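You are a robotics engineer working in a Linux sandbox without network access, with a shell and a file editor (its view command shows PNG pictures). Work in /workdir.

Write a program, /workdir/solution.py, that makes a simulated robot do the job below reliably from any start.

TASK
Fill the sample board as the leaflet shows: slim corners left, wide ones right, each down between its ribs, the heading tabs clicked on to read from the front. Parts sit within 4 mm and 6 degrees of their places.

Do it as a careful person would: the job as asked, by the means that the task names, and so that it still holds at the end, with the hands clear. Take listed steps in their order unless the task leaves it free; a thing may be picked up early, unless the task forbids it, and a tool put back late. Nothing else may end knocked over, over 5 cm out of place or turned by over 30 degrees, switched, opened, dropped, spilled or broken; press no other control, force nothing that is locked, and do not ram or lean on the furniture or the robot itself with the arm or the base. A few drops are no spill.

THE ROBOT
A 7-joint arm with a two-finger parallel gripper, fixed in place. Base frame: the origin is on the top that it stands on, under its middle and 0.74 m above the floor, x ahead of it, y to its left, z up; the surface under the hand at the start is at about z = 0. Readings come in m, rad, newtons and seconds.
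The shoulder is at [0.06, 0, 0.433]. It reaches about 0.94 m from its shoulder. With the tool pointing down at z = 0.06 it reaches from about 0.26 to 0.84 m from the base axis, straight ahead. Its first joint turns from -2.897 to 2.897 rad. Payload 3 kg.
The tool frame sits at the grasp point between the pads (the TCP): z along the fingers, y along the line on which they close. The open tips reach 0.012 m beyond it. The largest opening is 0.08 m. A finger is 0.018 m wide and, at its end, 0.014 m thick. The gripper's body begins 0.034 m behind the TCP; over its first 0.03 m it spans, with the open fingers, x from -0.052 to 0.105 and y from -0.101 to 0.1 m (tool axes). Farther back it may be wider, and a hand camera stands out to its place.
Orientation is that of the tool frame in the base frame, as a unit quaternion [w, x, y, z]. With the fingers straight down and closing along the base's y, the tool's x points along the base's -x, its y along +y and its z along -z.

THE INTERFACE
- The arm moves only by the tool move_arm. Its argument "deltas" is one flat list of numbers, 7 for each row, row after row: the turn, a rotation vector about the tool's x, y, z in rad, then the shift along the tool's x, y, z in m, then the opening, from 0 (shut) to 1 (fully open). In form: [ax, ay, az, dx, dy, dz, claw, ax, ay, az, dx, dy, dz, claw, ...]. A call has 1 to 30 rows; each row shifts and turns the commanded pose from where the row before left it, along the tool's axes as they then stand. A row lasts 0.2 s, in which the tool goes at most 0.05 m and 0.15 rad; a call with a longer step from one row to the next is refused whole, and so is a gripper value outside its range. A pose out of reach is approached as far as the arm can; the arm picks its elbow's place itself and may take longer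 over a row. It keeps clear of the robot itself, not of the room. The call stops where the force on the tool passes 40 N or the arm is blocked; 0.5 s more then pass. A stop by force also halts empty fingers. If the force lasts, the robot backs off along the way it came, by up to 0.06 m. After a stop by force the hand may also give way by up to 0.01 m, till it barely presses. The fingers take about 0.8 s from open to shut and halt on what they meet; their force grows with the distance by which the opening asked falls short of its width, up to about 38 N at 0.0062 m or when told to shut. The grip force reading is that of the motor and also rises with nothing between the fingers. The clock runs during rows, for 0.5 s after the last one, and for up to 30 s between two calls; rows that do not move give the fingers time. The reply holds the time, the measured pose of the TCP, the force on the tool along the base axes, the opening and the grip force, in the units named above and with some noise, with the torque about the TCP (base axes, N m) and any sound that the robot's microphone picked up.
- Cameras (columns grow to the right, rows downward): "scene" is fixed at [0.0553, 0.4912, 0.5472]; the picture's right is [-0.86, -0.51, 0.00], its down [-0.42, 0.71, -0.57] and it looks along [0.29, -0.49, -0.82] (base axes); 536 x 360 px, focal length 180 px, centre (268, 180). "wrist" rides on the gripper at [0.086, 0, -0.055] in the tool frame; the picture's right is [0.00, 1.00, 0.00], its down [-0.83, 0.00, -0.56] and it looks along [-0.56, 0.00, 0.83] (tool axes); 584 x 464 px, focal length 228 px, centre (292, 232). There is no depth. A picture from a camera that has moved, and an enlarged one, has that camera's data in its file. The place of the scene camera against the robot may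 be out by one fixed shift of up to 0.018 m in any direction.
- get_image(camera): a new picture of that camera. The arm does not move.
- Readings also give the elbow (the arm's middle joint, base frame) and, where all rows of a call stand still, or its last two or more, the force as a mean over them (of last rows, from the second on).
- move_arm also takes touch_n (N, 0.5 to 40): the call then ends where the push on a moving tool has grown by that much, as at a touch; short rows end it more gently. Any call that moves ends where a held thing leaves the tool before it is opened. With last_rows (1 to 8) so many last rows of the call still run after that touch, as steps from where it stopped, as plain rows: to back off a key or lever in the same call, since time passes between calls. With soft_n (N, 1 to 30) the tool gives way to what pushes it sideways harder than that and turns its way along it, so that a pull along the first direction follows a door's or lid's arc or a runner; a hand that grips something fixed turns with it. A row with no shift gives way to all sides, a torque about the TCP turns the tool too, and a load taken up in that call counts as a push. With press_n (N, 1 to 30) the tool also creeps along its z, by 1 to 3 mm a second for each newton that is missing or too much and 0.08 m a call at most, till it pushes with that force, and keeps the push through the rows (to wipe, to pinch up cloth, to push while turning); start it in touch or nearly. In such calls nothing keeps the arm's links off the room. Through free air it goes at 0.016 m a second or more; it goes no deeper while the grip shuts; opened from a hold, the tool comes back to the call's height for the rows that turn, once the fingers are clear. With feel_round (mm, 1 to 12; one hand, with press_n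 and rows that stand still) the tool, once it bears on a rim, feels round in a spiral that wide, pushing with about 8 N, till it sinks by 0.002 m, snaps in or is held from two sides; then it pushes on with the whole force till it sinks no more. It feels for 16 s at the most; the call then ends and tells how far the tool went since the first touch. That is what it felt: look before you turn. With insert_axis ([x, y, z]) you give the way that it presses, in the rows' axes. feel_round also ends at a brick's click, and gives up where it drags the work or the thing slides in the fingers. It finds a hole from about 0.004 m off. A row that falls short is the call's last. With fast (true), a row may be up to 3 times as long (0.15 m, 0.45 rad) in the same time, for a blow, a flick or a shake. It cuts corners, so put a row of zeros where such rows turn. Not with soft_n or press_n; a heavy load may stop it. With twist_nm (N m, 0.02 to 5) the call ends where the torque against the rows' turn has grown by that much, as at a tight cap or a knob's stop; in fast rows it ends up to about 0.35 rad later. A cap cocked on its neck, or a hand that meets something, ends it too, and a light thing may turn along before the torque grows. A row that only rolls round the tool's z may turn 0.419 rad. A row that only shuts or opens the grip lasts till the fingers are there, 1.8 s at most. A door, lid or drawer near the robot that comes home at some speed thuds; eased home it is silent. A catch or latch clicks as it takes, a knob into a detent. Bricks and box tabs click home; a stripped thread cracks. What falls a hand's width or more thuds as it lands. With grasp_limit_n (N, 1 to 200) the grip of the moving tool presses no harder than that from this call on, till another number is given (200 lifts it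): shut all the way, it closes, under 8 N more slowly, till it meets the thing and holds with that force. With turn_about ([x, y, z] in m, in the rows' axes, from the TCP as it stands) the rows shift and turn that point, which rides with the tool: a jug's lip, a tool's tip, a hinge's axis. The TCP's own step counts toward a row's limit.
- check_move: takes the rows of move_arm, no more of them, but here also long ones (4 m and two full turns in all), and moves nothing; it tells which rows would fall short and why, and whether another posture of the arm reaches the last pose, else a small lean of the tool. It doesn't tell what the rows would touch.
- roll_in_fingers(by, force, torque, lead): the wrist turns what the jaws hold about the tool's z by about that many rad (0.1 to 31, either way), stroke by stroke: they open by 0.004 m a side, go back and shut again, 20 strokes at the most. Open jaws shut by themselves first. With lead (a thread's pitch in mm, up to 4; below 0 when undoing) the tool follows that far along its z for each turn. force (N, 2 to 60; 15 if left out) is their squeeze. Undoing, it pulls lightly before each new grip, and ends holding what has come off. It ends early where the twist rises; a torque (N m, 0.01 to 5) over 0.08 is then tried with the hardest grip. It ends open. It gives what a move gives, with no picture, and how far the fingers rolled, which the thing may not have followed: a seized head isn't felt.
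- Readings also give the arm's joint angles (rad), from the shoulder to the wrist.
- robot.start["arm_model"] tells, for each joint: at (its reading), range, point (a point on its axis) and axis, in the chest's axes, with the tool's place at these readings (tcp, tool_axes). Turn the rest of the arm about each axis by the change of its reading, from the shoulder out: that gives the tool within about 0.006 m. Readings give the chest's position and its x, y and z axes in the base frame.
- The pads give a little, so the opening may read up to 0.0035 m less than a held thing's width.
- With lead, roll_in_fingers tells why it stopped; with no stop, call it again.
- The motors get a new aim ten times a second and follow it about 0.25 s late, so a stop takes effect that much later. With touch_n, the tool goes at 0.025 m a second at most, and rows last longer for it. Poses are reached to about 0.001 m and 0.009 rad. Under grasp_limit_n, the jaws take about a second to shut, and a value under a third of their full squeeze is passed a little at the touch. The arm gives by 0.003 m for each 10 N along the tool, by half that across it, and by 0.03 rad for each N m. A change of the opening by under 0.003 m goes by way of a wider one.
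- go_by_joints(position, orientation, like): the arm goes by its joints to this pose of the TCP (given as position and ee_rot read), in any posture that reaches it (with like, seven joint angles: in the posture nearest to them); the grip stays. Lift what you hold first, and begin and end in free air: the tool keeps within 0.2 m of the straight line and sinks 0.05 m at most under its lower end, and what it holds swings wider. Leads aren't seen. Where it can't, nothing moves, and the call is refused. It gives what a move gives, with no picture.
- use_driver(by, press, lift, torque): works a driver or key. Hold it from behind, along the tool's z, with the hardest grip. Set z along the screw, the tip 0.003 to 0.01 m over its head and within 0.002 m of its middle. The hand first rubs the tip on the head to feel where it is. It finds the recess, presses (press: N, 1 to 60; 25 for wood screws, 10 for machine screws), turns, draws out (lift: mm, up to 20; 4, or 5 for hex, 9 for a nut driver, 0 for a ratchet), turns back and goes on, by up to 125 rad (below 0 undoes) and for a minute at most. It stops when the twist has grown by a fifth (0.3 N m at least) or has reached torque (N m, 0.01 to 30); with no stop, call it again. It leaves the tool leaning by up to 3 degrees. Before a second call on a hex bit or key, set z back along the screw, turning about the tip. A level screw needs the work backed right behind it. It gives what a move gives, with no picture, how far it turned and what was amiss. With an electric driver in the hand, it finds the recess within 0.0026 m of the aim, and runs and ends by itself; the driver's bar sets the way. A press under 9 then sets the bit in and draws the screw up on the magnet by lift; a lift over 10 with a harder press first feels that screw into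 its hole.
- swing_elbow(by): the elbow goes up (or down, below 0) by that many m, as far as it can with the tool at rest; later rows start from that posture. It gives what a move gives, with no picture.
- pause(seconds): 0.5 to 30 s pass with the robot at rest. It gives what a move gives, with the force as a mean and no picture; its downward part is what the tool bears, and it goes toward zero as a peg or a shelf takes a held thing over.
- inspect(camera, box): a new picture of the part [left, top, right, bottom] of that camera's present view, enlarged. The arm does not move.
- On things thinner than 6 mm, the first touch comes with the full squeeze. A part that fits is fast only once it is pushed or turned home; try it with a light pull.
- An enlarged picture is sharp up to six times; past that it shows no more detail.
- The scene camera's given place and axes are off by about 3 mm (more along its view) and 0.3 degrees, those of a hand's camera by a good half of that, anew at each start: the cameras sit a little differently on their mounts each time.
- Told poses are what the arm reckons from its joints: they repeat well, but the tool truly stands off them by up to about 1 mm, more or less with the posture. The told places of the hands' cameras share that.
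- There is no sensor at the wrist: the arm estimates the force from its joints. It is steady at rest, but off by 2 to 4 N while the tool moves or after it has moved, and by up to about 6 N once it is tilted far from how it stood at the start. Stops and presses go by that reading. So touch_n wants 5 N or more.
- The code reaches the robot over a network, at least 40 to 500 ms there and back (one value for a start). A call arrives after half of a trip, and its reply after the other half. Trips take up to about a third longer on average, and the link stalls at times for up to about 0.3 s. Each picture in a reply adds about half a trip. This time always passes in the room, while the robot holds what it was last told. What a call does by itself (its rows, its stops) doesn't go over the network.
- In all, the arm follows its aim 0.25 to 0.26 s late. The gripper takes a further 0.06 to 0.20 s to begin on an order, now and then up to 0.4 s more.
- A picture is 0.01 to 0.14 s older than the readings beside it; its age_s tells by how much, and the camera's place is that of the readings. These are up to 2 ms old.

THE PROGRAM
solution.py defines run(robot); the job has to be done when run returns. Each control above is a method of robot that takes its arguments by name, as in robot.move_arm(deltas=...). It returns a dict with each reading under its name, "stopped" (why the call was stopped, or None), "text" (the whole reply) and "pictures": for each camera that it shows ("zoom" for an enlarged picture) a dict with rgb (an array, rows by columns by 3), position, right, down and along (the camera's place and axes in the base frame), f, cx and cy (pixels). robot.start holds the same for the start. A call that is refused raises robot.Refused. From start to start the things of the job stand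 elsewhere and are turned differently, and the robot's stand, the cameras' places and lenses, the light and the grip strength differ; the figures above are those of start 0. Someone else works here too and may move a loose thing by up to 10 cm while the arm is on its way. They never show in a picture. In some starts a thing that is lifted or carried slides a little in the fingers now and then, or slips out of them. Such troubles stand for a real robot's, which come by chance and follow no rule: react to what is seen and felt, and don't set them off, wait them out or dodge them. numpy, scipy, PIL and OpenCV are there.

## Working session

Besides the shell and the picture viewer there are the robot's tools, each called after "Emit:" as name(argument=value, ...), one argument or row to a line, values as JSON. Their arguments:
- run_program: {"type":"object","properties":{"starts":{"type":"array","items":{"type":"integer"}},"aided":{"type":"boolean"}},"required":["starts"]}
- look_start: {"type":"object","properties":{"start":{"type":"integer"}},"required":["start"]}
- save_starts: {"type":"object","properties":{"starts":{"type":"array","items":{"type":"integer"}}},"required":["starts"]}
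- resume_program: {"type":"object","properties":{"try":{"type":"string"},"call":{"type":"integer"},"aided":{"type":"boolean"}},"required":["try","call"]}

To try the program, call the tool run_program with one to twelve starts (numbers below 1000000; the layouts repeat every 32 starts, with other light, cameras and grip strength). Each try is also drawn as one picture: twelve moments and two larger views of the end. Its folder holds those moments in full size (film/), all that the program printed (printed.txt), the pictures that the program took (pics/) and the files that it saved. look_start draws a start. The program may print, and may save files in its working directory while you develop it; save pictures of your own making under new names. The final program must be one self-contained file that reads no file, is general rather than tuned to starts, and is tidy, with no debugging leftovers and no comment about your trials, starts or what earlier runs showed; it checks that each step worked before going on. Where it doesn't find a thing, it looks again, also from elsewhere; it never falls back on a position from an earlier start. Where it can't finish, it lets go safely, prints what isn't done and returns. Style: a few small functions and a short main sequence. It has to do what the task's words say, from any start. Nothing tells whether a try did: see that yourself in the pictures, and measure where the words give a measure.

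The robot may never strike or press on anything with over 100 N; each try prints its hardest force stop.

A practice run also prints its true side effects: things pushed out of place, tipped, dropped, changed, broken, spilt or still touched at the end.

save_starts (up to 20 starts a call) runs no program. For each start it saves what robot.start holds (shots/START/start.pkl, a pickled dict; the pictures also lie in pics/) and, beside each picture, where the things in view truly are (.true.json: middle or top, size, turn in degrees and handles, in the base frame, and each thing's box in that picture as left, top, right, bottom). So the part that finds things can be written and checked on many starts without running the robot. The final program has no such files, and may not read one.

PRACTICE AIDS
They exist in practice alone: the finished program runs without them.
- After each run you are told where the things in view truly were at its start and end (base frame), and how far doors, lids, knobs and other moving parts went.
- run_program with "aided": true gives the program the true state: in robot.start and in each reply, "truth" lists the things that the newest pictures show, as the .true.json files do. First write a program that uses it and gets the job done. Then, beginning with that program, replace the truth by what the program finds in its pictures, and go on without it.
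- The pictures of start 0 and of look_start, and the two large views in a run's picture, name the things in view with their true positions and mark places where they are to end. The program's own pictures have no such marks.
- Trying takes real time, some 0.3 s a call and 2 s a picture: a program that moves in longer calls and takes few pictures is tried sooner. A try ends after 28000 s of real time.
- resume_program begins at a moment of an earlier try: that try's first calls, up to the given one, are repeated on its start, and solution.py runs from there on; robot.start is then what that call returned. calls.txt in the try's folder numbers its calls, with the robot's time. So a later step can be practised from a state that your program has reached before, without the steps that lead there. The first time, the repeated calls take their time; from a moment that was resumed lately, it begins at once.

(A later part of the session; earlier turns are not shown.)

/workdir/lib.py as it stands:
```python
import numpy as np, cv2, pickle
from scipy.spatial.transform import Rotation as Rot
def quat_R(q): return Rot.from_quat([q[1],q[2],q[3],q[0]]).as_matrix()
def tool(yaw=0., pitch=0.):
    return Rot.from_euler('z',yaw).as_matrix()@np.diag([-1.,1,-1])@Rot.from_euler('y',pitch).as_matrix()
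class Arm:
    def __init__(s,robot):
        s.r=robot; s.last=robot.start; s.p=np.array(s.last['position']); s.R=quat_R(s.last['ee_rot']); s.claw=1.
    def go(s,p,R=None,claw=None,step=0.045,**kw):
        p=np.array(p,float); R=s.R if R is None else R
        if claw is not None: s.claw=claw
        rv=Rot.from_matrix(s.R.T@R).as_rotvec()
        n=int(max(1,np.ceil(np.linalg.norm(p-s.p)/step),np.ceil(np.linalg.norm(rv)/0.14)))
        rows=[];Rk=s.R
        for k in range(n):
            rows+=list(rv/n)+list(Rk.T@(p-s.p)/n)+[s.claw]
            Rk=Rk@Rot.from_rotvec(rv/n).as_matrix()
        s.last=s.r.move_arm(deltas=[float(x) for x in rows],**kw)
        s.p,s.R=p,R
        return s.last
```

View /workdir/v/a.png

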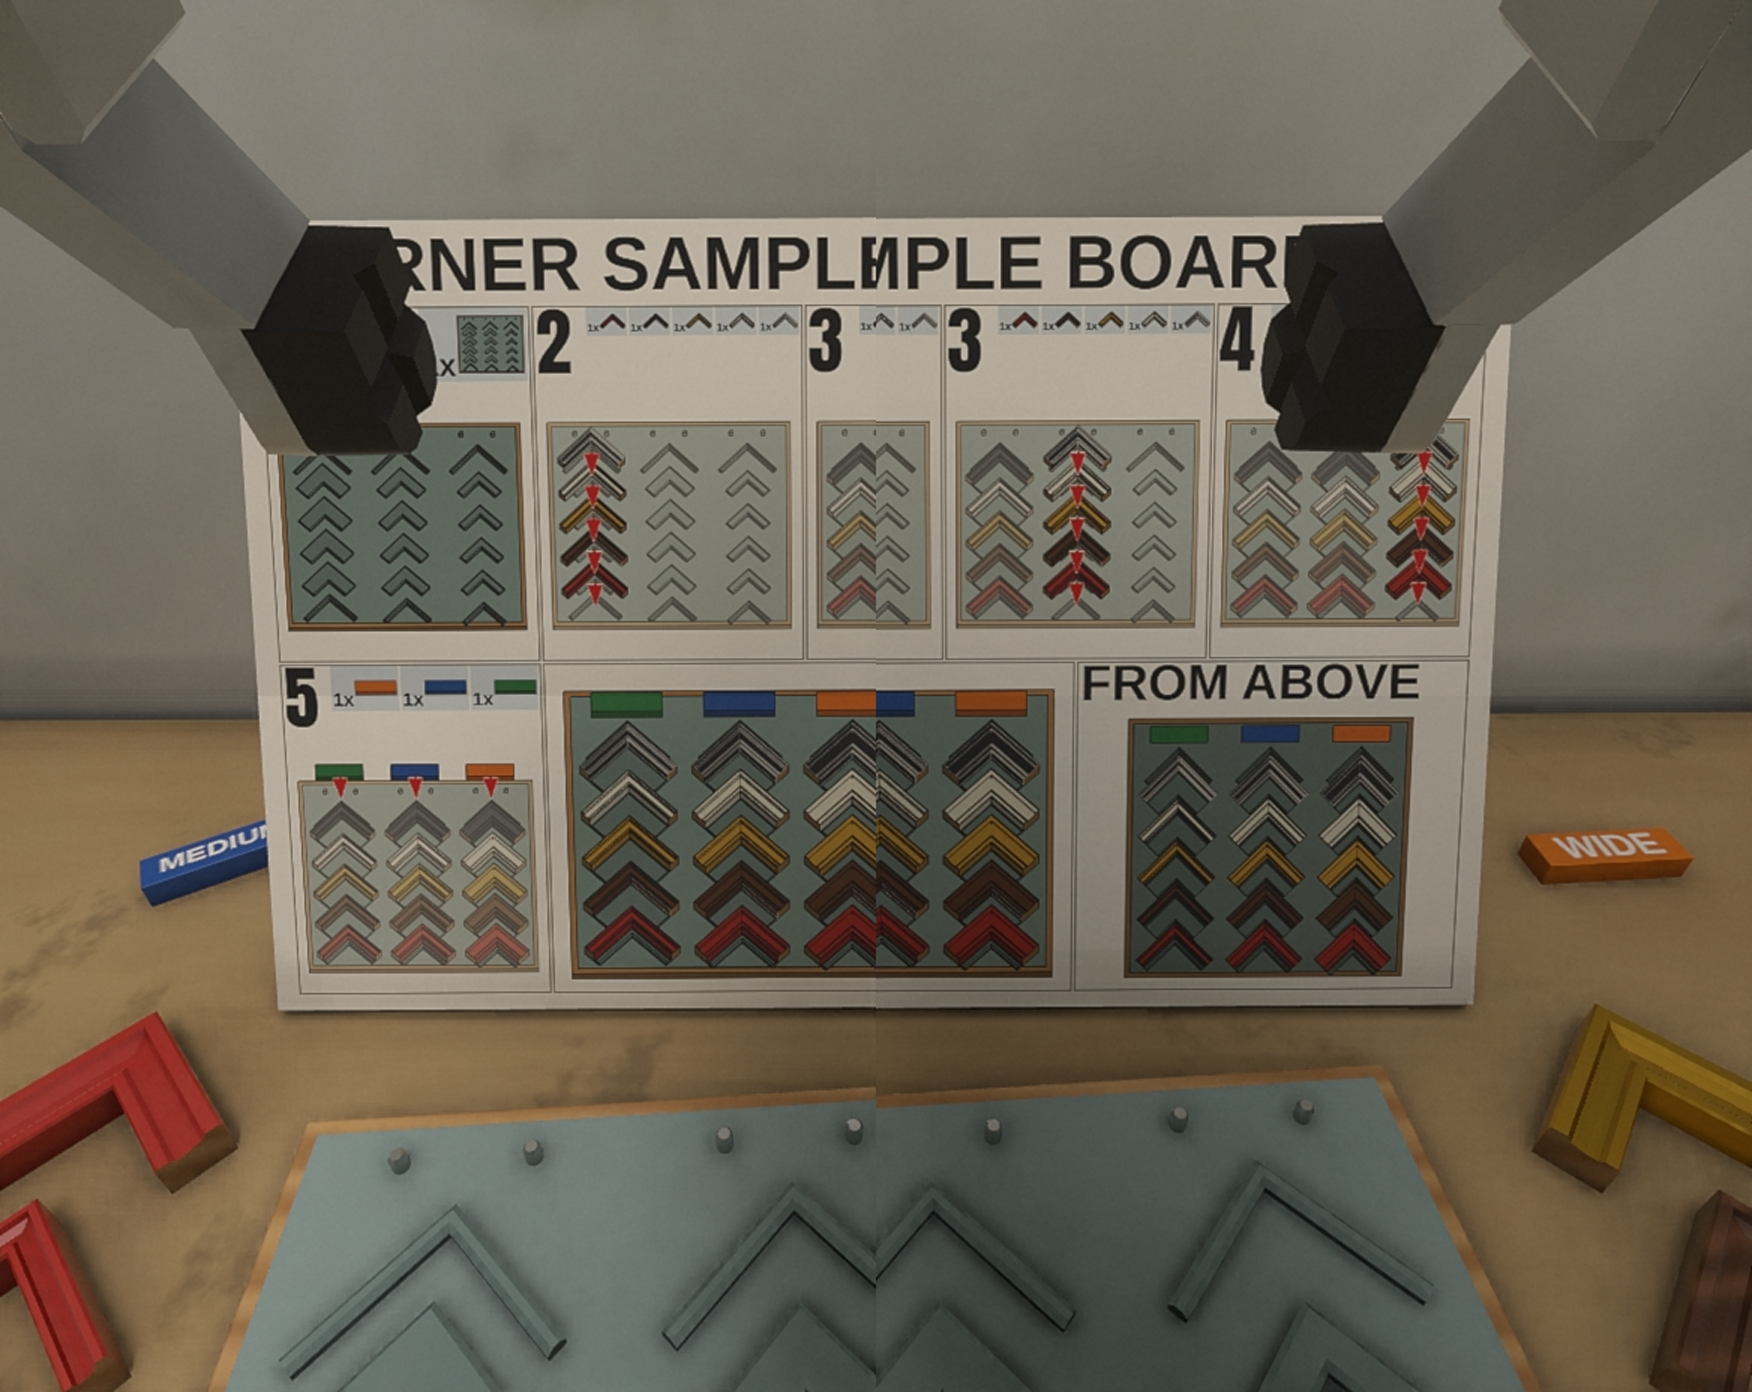

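View /workdir/runs/004_start0/pics/012_zoom.png

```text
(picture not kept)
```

```bash
cd /workdir; cat > t.py <<'E'
import json, numpy as np, collections
import matplotlib; matplotlib.use('Agg')
E
python3 t.py; cat > t.py <<'E'
import json, numpy as np, collections
D=collections.defaultdict(dict)
for i in range(32):
    for c in ('scene','wrist'):
        for x in json.load(open(f'shots/{i}/pics/000_{c}.true.json'))['things']:
            D[x['name']][i]=x
for n,d in D.items():
    print(n,len(d),list(d.values())[0]['size'], set(x['tilt'] for x in d.values()))
    if 'corner' not in n or 'black' in n or 'slim brown' in n or 'medium white' in n:
        print('   ',' '.join(f"{i}:({x['centre'][0]:.3f},{x['centre'][1]:.3f},{x['yaw']:.0f})" for i,x in d.items()))
E
python3 t.py
```

```text
sample board 32 [0.336, 0.317, 0.022] {0}
    0:(0.349,0.233,-87) 1:(0.293,0.234,-89) 2:(0.363,0.286,-93) 3:(0.347,-0.163,-139) 4:(0.308,0.232,-90) 5:(0.367,-0.073,-91) 6:(0.332,0.137,-91) 7:(0.344,0.331,-91) 8:(0.354,0.296,-91) 9:(0.302,0.249,-89) 10:(0.272,0.280,-86) 11:(0.334,0.140,-95) 12:(0.356,0.035,-86) 13:(0.303,0.242,-91) 14:(0.363,-0.067,-90) 15:(0.360,0.236,-92) 16:(0.357,0.245,-90) 17:(0.302,0.231,-90) 18:(0.361,0.132,-88) 19:(0.309,0.238,-87) 20:(0.324,0.137,-89) 21:(0.308,0.288,-95) 22:(0.287,0.283,-95) 23:(0.298,0.241,-88) 24:(0.292,0.279,-90) 25:(0.356,0.133,-93) 26:(0.356,0.239,-87) 27:(0.270,0.283,-90) 28:(0.354,-0.066,-95) 29:(0.329,0.125,-89) 30:(0.288,0.238,-92) 31:(0.369,0.036,-91)
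slim black corner sample 27 [0.093, 0.055, 0.017] {0}
    0:(0.302,-0.016,-89) 1:(0.291,-0.035,-81) 2:(0.300,0.036,-86) 3:(0.094,-0.264,-117) 4:(0.294,-0.041,-92) 6:(0.286,-0.102,-90) 7:(0.298,0.095,-90) 8:(0.296,0.012,-87) 9:(0.286,-0.003,-85) 10:(0.229,0.032,-93) 11:(0.273,-0.155,-96) 13:(0.223,-0.014,-95) 15:(0.232,-0.005,-78) 16:(0.222,0.000,-60) 17:(0.296,-0.020,-93) 18:(0.261,-0.107,-88) 19:(0.211,-0.030,-60) 20:(0.269,-0.128,-84) 21:(0.300,-0.014,-90) 22:(0.302,0.034,-89) 23:(0.198,0.001,-81) 24:(0.214,0.032,-97) 25:(0.297,-0.158,-89) 26:(0.302,-0.016,-89) 27:(0.201,0.024,-99) 29:(0.299,-0.130,-90) 30:(0.209,-0.017,-119)
slim white corner sample 32 [0.093, 0.055, 0.017] {0}
slim gold corner sample 25 [0.093, 0.055, 0.017] {0}
slim brown corner sample 32 [0.093, 0.055, 0.017] {0}
    0:(0.175,0.515,-74) 1:(0.282,0.614,-104) 2:(0.300,0.691,-97) 3:(0.585,0.185,-140) 4:(0.176,0.492,-104) 5:(0.257,0.336,-95) 6:(0.201,0.504,-54) 7:(0.278,0.703,-68) 8:(0.199,0.675,-60) 9:(0.235,0.616,-103) 10:(0.169,0.688,-102) 11:(0.248,0.533,-86) 12:(0.219,0.415,-85) 13:(0.278,0.607,-66) 14:(0.301,0.327,-88) 15:(0.208,0.627,-119) 16:(0.283,0.620,-76) 17:(0.210,0.600,-83) 18:(0.166,0.419,-56) 19:(0.229,0.625,-75) 20:(0.284,0.536,-103) 21:(0.218,0.655,-53) 22:(0.215,0.668,-106) 23:(0.286,0.614,-67) 24:(0.232,0.652,-116) 25:(0.265,0.509,-77) 26:(0.274,0.605,-89) 27:(0.193,0.668,-95) 28:(0.223,0.313,-118) 29:(0.179,0.468,-62) 30:(0.270,0.630,-64) 31:(0.268,0.430,-98)
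slim red corner sample 32 [0.093, 0.055, 0.017] {0}
medium black corner sample 28 [0.093, 0.059, 0.017] {0}
    0:(0.197,-0.037,-122) 1:(0.180,-0.091,-110) 2:(0.204,-0.002,-63) 3:(0.018,-0.362,-150) 4:(0.224,-0.161,-97) 6:(0.217,-0.211,-89) 7:(0.184,0.092,-96) 8:(0.194,-0.001,-121) 9:(0.214,-0.129,-75) 10:(0.212,-0.084,-86) 11:(0.189,-0.148,-90) 13:(0.228,-0.148,-81) 14:(0.205,-0.406,-97) 15:(0.236,-0.160,-107) 16:(0.210,-0.149,-56) 17:(0.218,-0.055,-86) 19:(0.233,-0.162,-110) 20:(0.250,-0.271,-79) 21:(0.204,-0.010,-75) 22:(0.249,-0.086,-114) 23:(0.249,-0.163,-119) 24:(0.181,-0.094,35) 25:(0.192,-0.199,-85) 26:(0.196,-0.042,-49) 27:(0.234,-0.121,-103) 28:(0.191,-0.369,-112) 29:(0.189,-0.161,-63) 30:(0.245,-0.167,-50)
medium white corner sample 32 [0.093, 0.059, 0.017] {0}
    0:(0.292,0.489,-84) 1:(0.212,0.494,-100) 2:(0.201,0.550,-128) 3:(0.461,0.078,-160) 4:(0.272,0.472,-94) 5:(0.197,0.188,-123) 6:(0.278,0.374,-84) 7:(0.244,0.585,-88) 8:(0.187,0.544,-60) 9:(0.214,0.499,-84) 10:(0.214,0.532,174) 11:(0.179,0.386,-96) 12:(0.246,0.287,-92) 13:(0.279,0.483,-98) 14:(0.254,0.178,-108) 15:(0.291,0.479,-85) 16:(0.183,0.484,-123) 17:(0.230,0.458,-9) 18:(0.284,0.371,-92) 19:(0.234,0.484,-76) 20:(0.228,0.381,-93) 21:(0.301,0.535,-91) 22:(0.233,0.534,-95) 23:(0.278,0.483,-82) 24:(0.203,0.516,-100) 25:(0.278,0.388,-104) 26:(0.277,0.494,-91) 27:(0.193,0.521,-89) 28:(0.283,0.178,-89) 29:(0.297,0.394,-92) 30:(0.262,0.478,-102) 31:(0.216,0.298,-91)
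medium gold corner sample 32 [0.093, 0.059, 0.017] {0}
medium brown corner sample 29 [0.093, 0.059, 0.017] {0}
medium red corner sample 29 [0.093, 0.059, 0.017] {0}
wide black corner sample 26 [0.093, 0.062, 0.017] {0}
    0:(0.439,-0.137,-90) 1:(0.443,-0.140,-92) 2:(0.452,-0.098,-99) 3:(0.152,-0.479,-138) 4:(0.457,-0.164,-82) 6:(0.457,-0.247,-87) 7:(0.453,-0.057,-100) 8:(0.441,-0.106,-88) 9:(0.447,-0.128,-88) 10:(0.397,-0.090,-86) 11:(0.457,-0.244,-84) 12:(0.439,-0.337,-90) 13:(0.443,-0.174,-88) 15:(0.447,-0.137,-94) 16:(0.450,-0.141,-87) 17:(0.461,-0.179,-86) 18:(0.451,-0.265,-78) 21:(0.439,-0.087,-90) 22:(0.461,-0.099,-101) 23:(0.450,-0.156,-91) 24:(0.454,-0.093,-92) 25:(0.449,-0.253,-84) 26:(0.451,-0.152,-85) 27:(0.398,-0.110,-83) 29:(0.458,-0.283,-85) 30:(0.439,-0.137,-90)
wide white corner sample 32 [0.093, 0.062, 0.017] {0}
wide gold corner sample 30 [0.093, 0.062, 0.017] {0}
wide brown corner sample 32 [0.093, 0.062, 0.017] {0}
wide red corner sample 32 [0.093, 0.062, 0.017] {0}
blue heading tab 7 [0.068, 0.02, 0.013] {0}
    5:(0.623,0.213,-82) 12:(0.645,0.314,-57) 14:(0.599,0.233,-99) 19:(0.611,0.572,-95) 20:(0.628,0.409,24) 28:(0.631,0.223,-98) 31:(0.647,0.335,-115)
orange heading tab 3 [0.068, 0.02, 0.013] {0}
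    5:(0.643,-0.346,59) 12:(0.597,-0.320,-95) 31:(0.527,-0.324,-97)
sample board leaflet 3 [0.42, 0.193, 0.265] {0}
    5:(0.644,-0.065,-90) 14:(0.648,-0.057,-90) 31:(0.644,0.035,-90)
green heading tab 5 [0.068, 0.02, 0.013] {0}
    12:(0.506,-0.331,-102) 18:(0.572,-0.254,-107) 19:(0.519,-0.138,-105) 20:(0.529,-0.252,-95) 31:(0.635,-0.260,-96)Traceback (most recent call last):
  File "/workdir/t.py", line 2, in <module>
    import matplotlib; matplotlib.use('Agg')
    ^^^^^^^^^^^^^^^^^
ModuleNotFoundError: No module named 'matplotlib'
```

```bash
cd /workdir; cat lib.py > solution.py; cat >> solution.py <<'E'
CAM=np.array([0.086,0,-0.055]); ALONG=np.array([-0.5618,0,0.8273])
def run(robot):
    a=Arm(robot); out={}
    def look(name,target,dist,yaw,pitch,boxes=()):
        R=tool(yaw,pitch)
        p=np.array(target)-dist*R@ALONG-R@CAM
        if np.linalg.norm(p[:2]-a.p[:2])>0.12: 
            a.go([a.p[0],a.p[1],max(a.p[2],0.2)]); a.go([p[0],p[1],max(p[2],0.2)],R)
        r=a.go(p,R)
        print(name,p,r['position'],r['stopped'])
        robot.pause(seconds=0.5)
        r=robot.get_image(camera='wrist'); out[name]=dict(r['pictures']['wrist'],p=r['position'],q=r['ee_rot'])
        for i,b in enumerate(boxes):
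            r=robot.inspect(camera='wrist',box=b); out[f'{name}_{i}']=dict(r['pictures']['zoom'],p=r['position'],q=r['ee_rot'])
    def box(u,v,z): return [int(u-292/z),int(v-232/z),int(u+292/z),int(v+232/z)]
    a.go([0.40,0.233,0.30])
    look('top',[0.36,0.233,0.012],0.30,0,0.596,[box(292+du,225+dv,4) for dv in (-85,0,85) for du in (-70,70)])
    look('near',[0.45,0.235,0.012],0.16,0,0.3,[box(292,232,2),box(292,232,5),box(292,290,5)])
    look('obl',[0.46,0.235,0.012],0.17,0,-0.2,[box(292,232,2),box(292,232,5)])
    look('red',[0.475,0.484,0.009],0.16,0,0.4,[box(292,232,2)])
    look('redobl',[0.475,0.484,0.009],0.17,0,-0.2,[box(292,232,2)])
    look('redobl2',[0.40,0.484,0.009],0.17,0.785,-0.2,[box(292,232,2)])
    look('white',[0.37,0.55,0.009],0.2,0,0.596,[box(292,232,2)])
    a.go([0.45,0.35,0.3],tool(0,0))
    look('plinth',[0.15,0.0,0.05],0.4,2.9,0.0,[box(292,232,2)])
    pickle.dump(out,open('views.pkl','wb'))
E
```

```text
(no output)
```

Emit:
run_program(
  starts=[0],
)

```text
start 0: the program crashed; ended at 5 s after 4 calls; force stops 0; side effects: none; picture: runs/005_start0/film.png
truly, at the start (base frame, m): sample board middle [0.349, 0.233, 0.011], turned -87.0 degrees; slim black corner sample middle [0.302, -0.016, 0.009], turned -89.0 degrees; slim white corner sample middle [0.373, 0.486, 0.009], turned -92.0 degrees; slim gold corner sample middle [0.325, -0.181, 0.009], turned -77.0 degrees; slim brown corner sample middle [0.175, 0.515, 0.009], turned -74.0 degrees; slim red corner sample middle [0.443, 0.483, 0.009], turned -87.0 degrees; medium black corner sample middle [0.197, -0.037, 0.009], turned -122.0 degrees; medium white corner sample middle [0.292, 0.489, 0.009], turned -84.0 degrees; medium gold corner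 sample middle [0.441, 0.607, 0.009], turned -90.0 degrees; medium brown corner sample middle [0.441, -0.016, 0.009], turned -89.0 degrees; medium red corner sample middle [0.372, -0.018, 0.009], turned -90.0 degrees; wide black corner sample middle [0.439, -0.137, 0.009], turned -90.0 degrees; wide white corner sample middle [0.369, 0.608, 0.009], turned -92.0 degrees; wide gold corner sample middle [0.509, -0.017, 0.009], turned -87.0 degrees; wide brown corner sample middle [0.519, 0.601, 0.009], turned -98.0 degrees; wide red corner sample middle [0.509, 0.484, 0.009], turned -89.0 degrees
truly, at the end (base frame, m): sample board middle [0.349, 0.233, 0.011], turned -87.0 degrees; slim black corner sample middle [0.302, -0.016, 0.009], turned -89.0 degrees; slim white corner sample middle [0.373, 0.486, 0.009], turned -92.0 degrees; slim gold corner sample middle [0.325, -0.181, 0.009], turned -77.0 degrees; slim brown corner sample middle [0.175, 0.515, 0.009], turned -74.0 degrees; slim red corner sample middle [0.443, 0.483, 0.009], turned -87.0 degrees; medium black corner sample middle [0.197, -0.037, 0.009], turned -122.0 degrees; medium white corner sample middle [0.292, 0.489, 0.009], turned -84.0 degrees; medium gold corner sample middle [0.441, 0.607, 0.009], turned -90.0 degrees; medium brown corner sample middle [0.441, -0.016, 0.009], turned -89.0 degrees; medium red corner sample middle [0.372, -0.018, 0.009], turned -90.0 degrees; wide black corner sample middle [0.439, -0.137, 0.009], turned -90.0 degrees; wide white corner sample middle [0.369, 0.608, 0.009], turned -92.0 degrees; wide gold corner sample middle [0.509, -0.017, 0.009], turned -87.0 degrees; wide brown corner sample middle [0.519, 0.601, 0.009], turned -98.0 degrees; wide red corner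 sample middle [0.509, 0.484, 0.009], turned -89.0 degrees
top [0.40013554 0.233      0.21821437] [0.4003, 0.2329, 0.2182] None
Traceback (most recent call last):
  File "solution.py", line 37, in run
    look('top',[0.36,0.233,0.012],0.30,0,0.596,[box(292+du,225+dv,4) for dv in (-85,0,85) for du in (-70,70)])
    ~~~~^^^^^^^^^^^^^^^^^^^^^^^^^^^^^^^^^^^^^^^^^^^^^^^^^^^^^^^^^^^^^^^^^^^^^^^^^^^^^^^^^^^^^^^^^^^^^^^^^^^^^^
  File "solution.py", line 32, in look
    r=robot.get_image(camera='wrist'); out[name]=dict(r['pictures']['wrist'],p=r['position'],q=r['ee_rot'])
                                                                               ~^^^^^^^^^^^^
KeyError: 'position'
```

```bash
cd /workdir; sed -i "s/        robot.pause(seconds=0.5)/        s=robot.pause(seconds=0.5)/; s/p=r\['position'\],q=r\['ee_rot'\]/p=s['position'],q=s['ee_rot']/g" solution.py
```

```text
(no output)
```

Emit:
run_program(
  starts=[0],
)

```text
start 0: the program ran to its end; ended at 49 s after 46 calls; force stops 0; side effects: none; picture: runs/006_start0/film.png
truly, at the start (base frame, m): sample board middle [0.349, 0.233, 0.011], turned -87.0 degrees; slim black corner sample middle [0.302, -0.016, 0.009], turned -89.0 degrees; slim white corner sample middle [0.373, 0.486, 0.009], turned -92.0 degrees; slim gold corner sample middle [0.325, -0.181, 0.009], turned -77.0 degrees; slim brown corner sample middle [0.175, 0.515, 0.009], turned -74.0 degrees; slim red corner sample middle [0.443, 0.483, 0.009], turned -87.0 degrees; medium black corner sample middle [0.197, -0.037, 0.009], turned -122.0 degrees; medium white corner sample middle [0.292, 0.489, 0.009], turned -84.0 degrees; medium gold corner sample middle [0.441, 0.607, 0.009], turned -90.0 degrees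; medium brown corner sample middle [0.441, -0.016, 0.009], turned -89.0 degrees; medium red corner sample middle [0.372, -0.018, 0.009], turned -90.0 degrees; wide black corner sample middle [0.439, -0.137, 0.009], turned -90.0 degrees; wide white corner sample middle [0.369, 0.608, 0.009], turned -92.0 degrees; wide gold corner sample middle [0.509, -0.017, 0.009], turned -87.0 degrees; wide brown corner sample middle [0.519, 0.601, 0.009], turned -98.0 degrees; wide red corner sample middle [0.509, 0.484, 0.009], turned -89.0 degrees
truly, at the end (base frame, m): sample board middle [0.349, 0.233, 0.011], turned -87.0 degrees; slim black corner sample middle [0.302, -0.016, 0.009], turned -89.0 degrees; slim white corner sample middle [0.373, 0.486, 0.009], turned -92.0 degrees; slim gold corner sample middle [0.325, -0.181, 0.009], turned -77.0 degrees; slim brown corner sample middle [0.175, 0.515, 0.009], turned -74.0 degrees; slim red corner sample middle [0.443, 0.483, 0.009], turned -87.0 degrees; medium black corner sample middle [0.197, -0.037, 0.009], turned -122.0 degrees; medium white corner sample middle [0.292, 0.489, 0.009], turned -84.0 degrees; medium gold corner sample middle [0.441, 0.607, 0.009], turned -90.0 degrees; medium brown corner sample middle [0.441, -0.016, 0.009], turned -89.0 degrees; medium red corner sample middle [0.372, -0.018, 0.009], turned -90.0 degrees; wide black corner sample middle [0.439, -0.137, 0.009], turned -90.0 degrees; wide white corner sample middle [0.369, 0.608, 0.009], turned -92.0 degrees; wide gold corner sample middle [0.509, -0.017, 0.009], turned -87.0 degrees; wide brown corner sample middle [0.519, 0.601, 0.009], turned -98.0 degrees; wide red corner sample middle [0.509, 0.484, 0.009], turned -89.0 degrees
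top [0.40013554 0.233      0.21821437] [0.4, 0.233, 0.2182] None
near [0.46914946 0.235      0.08706146] [0.4697, 0.236, 0.087] None
obl [0.43366925 0.235      0.09404533] [0.4339, 0.2351, 0.0941] None
red [0.50154743 0.484      0.08177471] [0.5012, 0.4844, 0.0814] None
redobl [0.44866925 0.484      0.09104533] [0.449, 0.4839, 0.0908] None
redobl2 [0.38137393 0.46538876 0.09104533] [0.3813, 0.4657, 0.0912] None
white [0.41019003 0.55       0.11521216] [0.4093, 0.5498, 0.1147] None
plinth [ 0.28469132 -0.03318867  0.32592   ] [0.3223, 0.0546, 0.3142] None
```

```bash
cd /workdir; ls runs/006_start0; cat > mont.py <<'E'
import sys,pickle,cv2,numpy as np
def mont(ims,cols,path,scale=1):
    ims=list(ims)
    h=max(i.shape[0] for i in ims); w=max(i.shape[1] for i in ims)
    ims=[np.pad(i,((0,h-i.shape[0]),(0,w-i.shape[1]),(0,0))) for i in ims]
    while len(ims)%cols: ims.append(np.zeros_like(ims[0]))
    M=np.vstack([np.hstack(ims[r:r+cols]) for r in range(0,len(ims),cols)])
    if scale!=1: M=cv2.resize(M,None,fx=scale,fy=scale,interpolation=cv2.INTER_AREA if scale<1 else cv2.INTER_CUBIC)
    cv2.imwrite(path,np.ascontiguousarray(M[...,::-1]))
E
python3 -c "
from mont import *
V=pickle.load(open('runs/006_start0/views.pkl','rb')); print(list(V))
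mont([V[k]['rgb'] for k in V if k.startswith(('near','obl'))]+[V['plinth']['rgb'],V['plinth_0']['rgb']],3,'v/a.png')
mont([V[k]['rgb'] for k in V if k.startswith(('red','white'))],3,'v/b.png')
"
```

```text
calls.txt
film
film.png
pics
printed.txt
solution.py
views.pkl
['top', 'top_0', 'top_1', 'top_2', 'top_3', 'top_4', 'top_5', 'near', 'near_0', 'near_1', 'near_2', 'obl', 'obl_0', 'obl_1', 'red', 'red_0', 'redobl', 'redobl_0', 'redobl2', 'redobl2_0', 'white', 'white_0', 'plinth', 'plinth_0']
```

View /workdir/v/a.png

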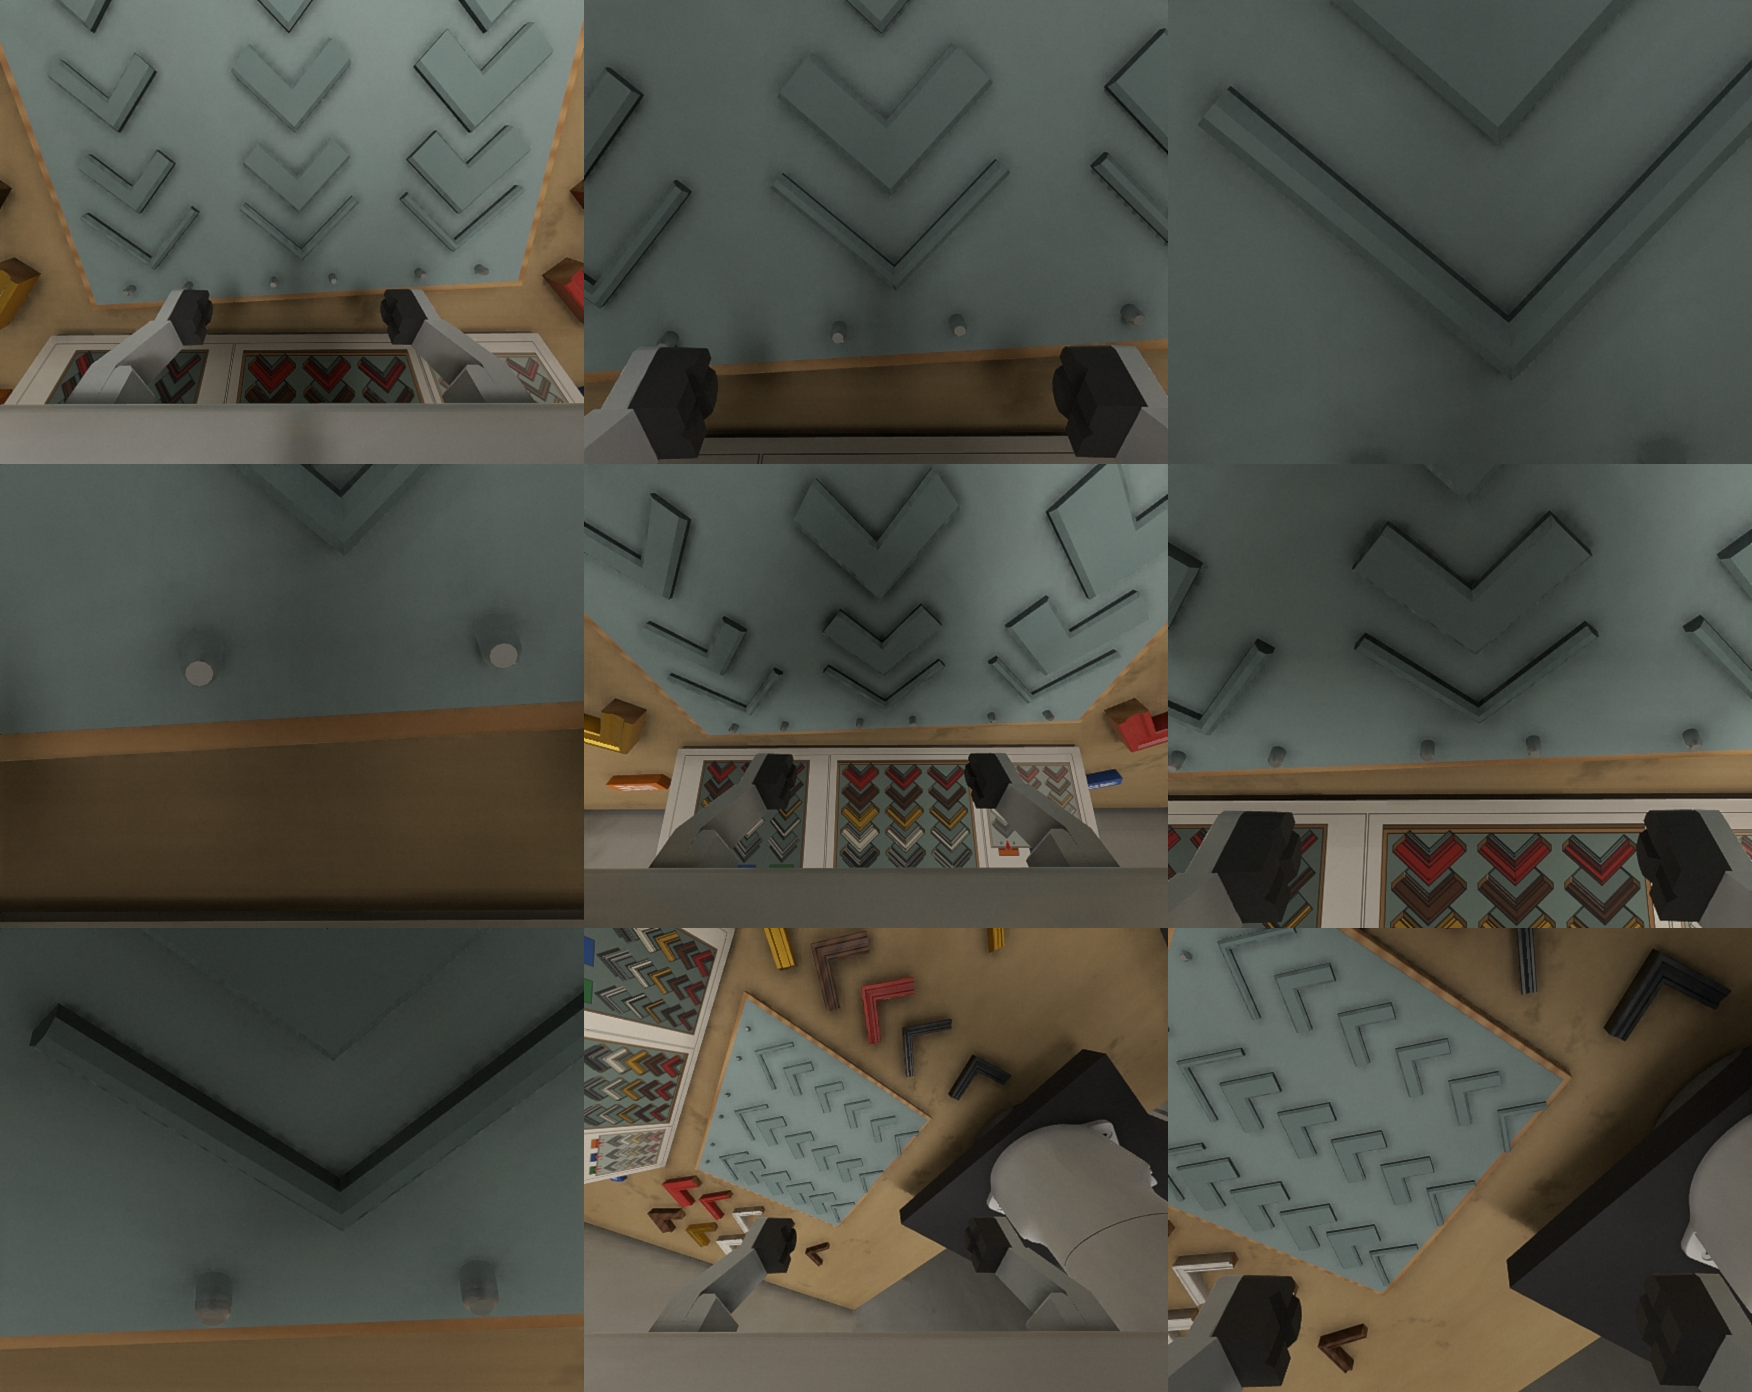

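View /workdir/v/b.png

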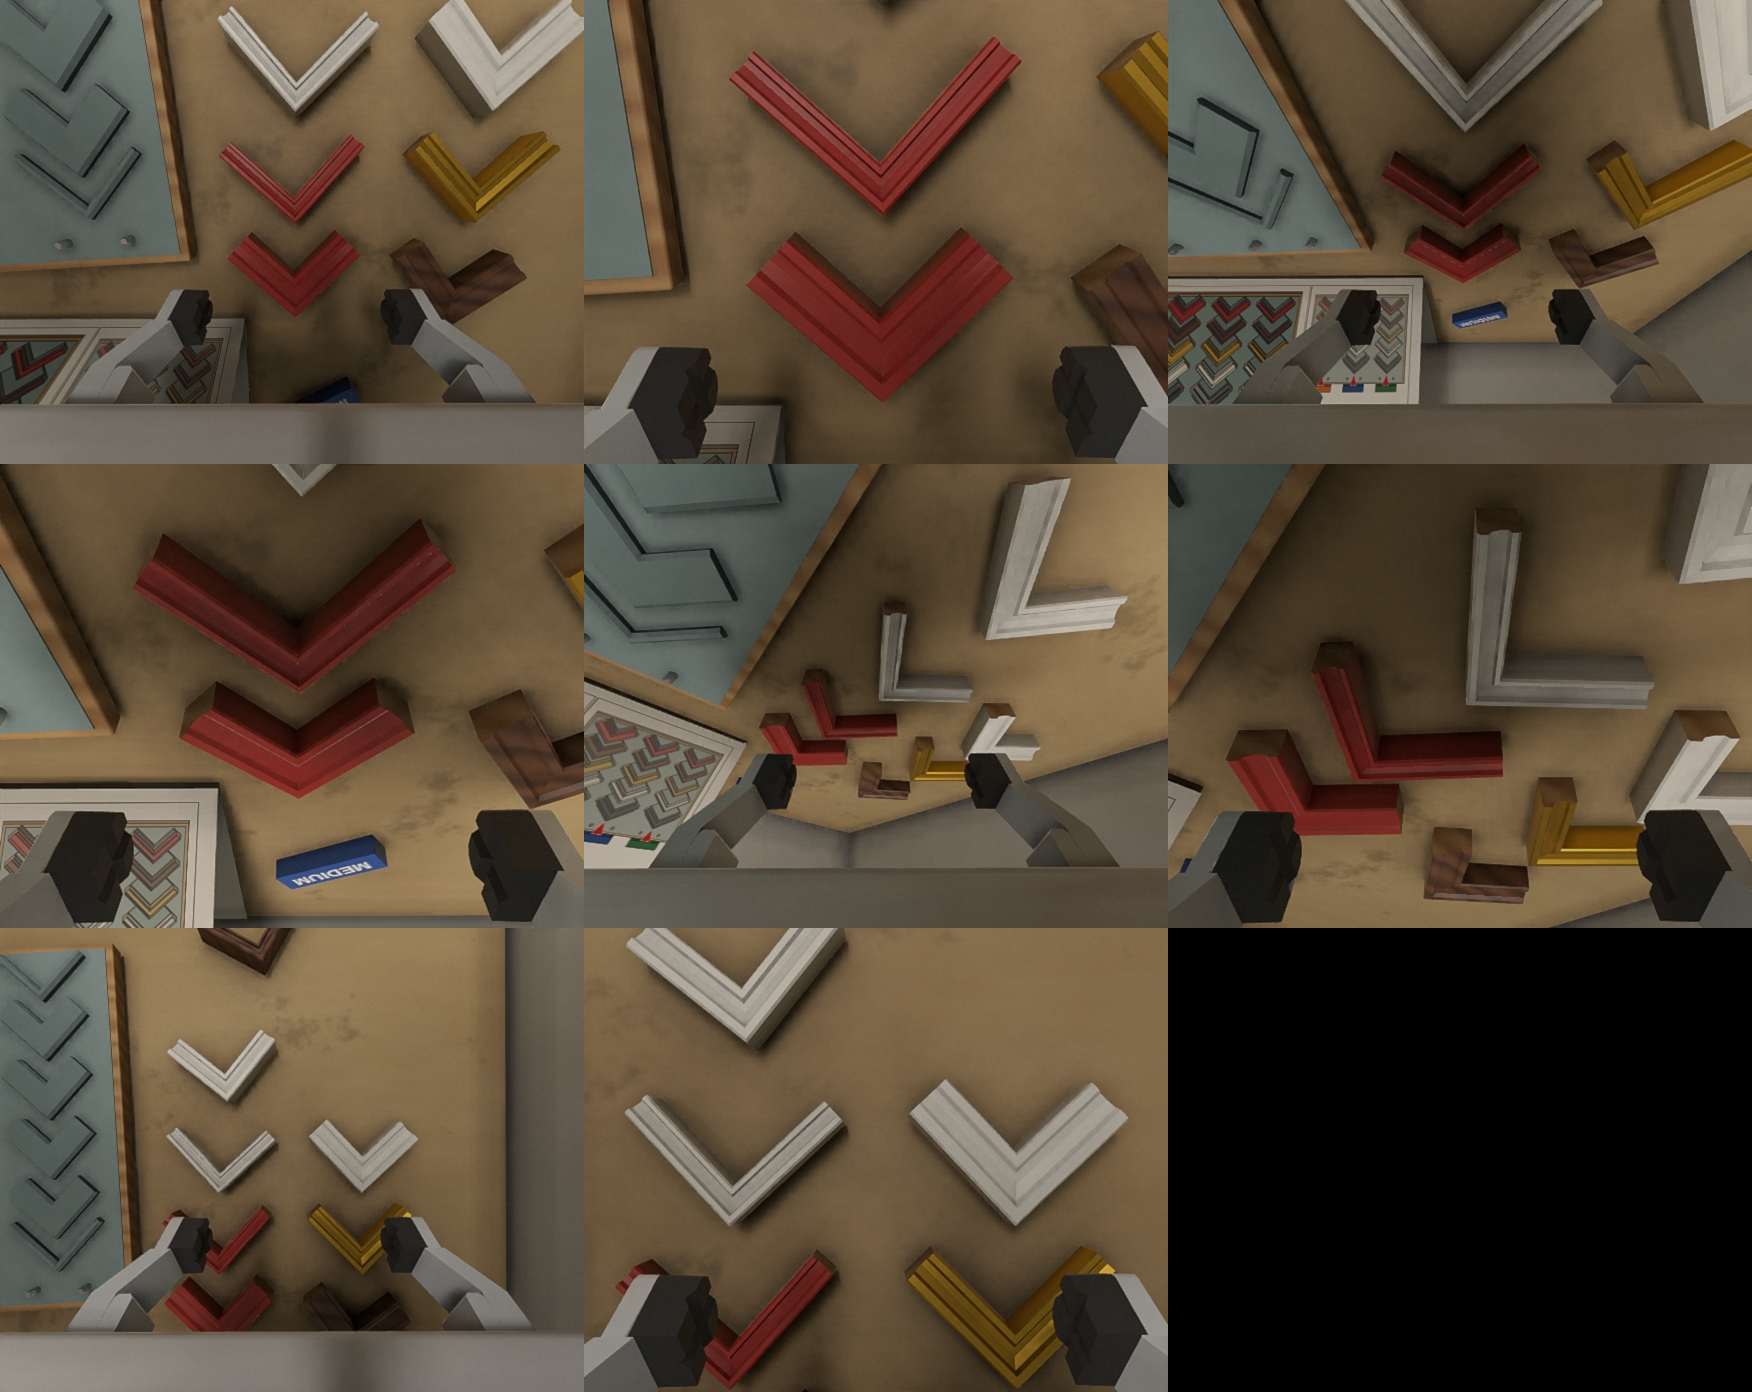

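```bash
cd /workdir; cat > geo.py <<'E'
import numpy as np, cv2, pickle
from mont import mont
def proj(c,P):
    d=np.asarray(P,float)-np.asarray(c['position']); z=d@np.asarray(c['along'])
    return np.stack([c['cx']+c['f']*(d@np.asarray(c['right']))/z,c['cy']+c['f']*(d@np.asarray(c['down']))/z],-1)
def ray(c,u,v):
    return np.asarray(c['along'])+np.multiply.outer((np.asarray(u)-c['cx'])/c['f'],c['right'])+np.multiply.outer((np.asarray(v)-c['cy'])/c['f'],c['down'])
def hit(c,u,v,z):
    r=ray(c,u,v); return np.asarray(c['position'])+r*((z-c['position'][2])/r[...,2])[...,None]
def ortho(c,ctr,yaw,z,hw,hh,res):
    "picture right = local x, up = local y"
    X,Y=np.meshgrid(np.arange(-hw,hw+res/2,res),np.arange(hh,-hh-res/2,-res))
    co,si=np.cos(yaw),np.sin(yaw)
    P=np.stack([ctr[0]+co*X-si*Y,ctr[1]+si*X+co*Y,z+0*X],-1)
    uv=(proj(c,P)-0.5).astype(np.float32)
    uv[((P-c['position'])@np.asarray(c['along']))<0]=-10
    return cv2.remap(c['rgb'],uv[...,0],uv[...,1],cv2.INTER_CUBIC)
def tri(obs):
    A=np.zeros((3,3));b=np.zeros(3)
    for c,u,v in obs:
        r=ray(c,u,v); r/=np.linalg.norm(r); M=np.eye(3)-np.outer(r,r); A+=M; b+=M@c['position']
    P=np.linalg.solve(A,b)
    return P,[np.round(proj(c,P)-[u,v],1) for c,u,v in obs]
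E
python3 -c "
from geo import *
V=pickle.load(open('runs/006_start0/views.pkl','rb'))
print(tri([(V['near_2'],199.5,209),(V['obl_1'],214,391),(V['near_0'],255,338)]))
print(tri([(V['near_2'],503.5,192),(V['obl_1'],481,381),(V['near_0'],376,330)]))
ims=[ortho(V[f'top_{i}'],[.349,.233],np.radians(-87),0.014,.175,.165,.0002) for i in range(6)]
M=np.max(ims,0)
M=np.clip((M.astype(float)-50)*2.2,0,255).astype(np.uint8)
for k in range(-170,171,10):
    cv2.line(M,(int(875+k*5),0),(int(875+k*5),14 if k%50 else 40),(255,0,0),1); cv2.line(M,(0,825-k*5),(14 if k%50 else 40,825-k*5),(255,0,0),1)
mont([M],1,'v/a.png')
"
```

```text
(array([0.48692233, 0.22245127, 0.02025375]), [array([2.1, 0.3]), array([-1.1,  0.1]), array([-0.2, -0.1])])
(array([0.48381562, 0.26525194, 0.02064912]), [array([-0.1, -1.2]), array([1. , 0.1]), array([-0.3,  0.5])])
```

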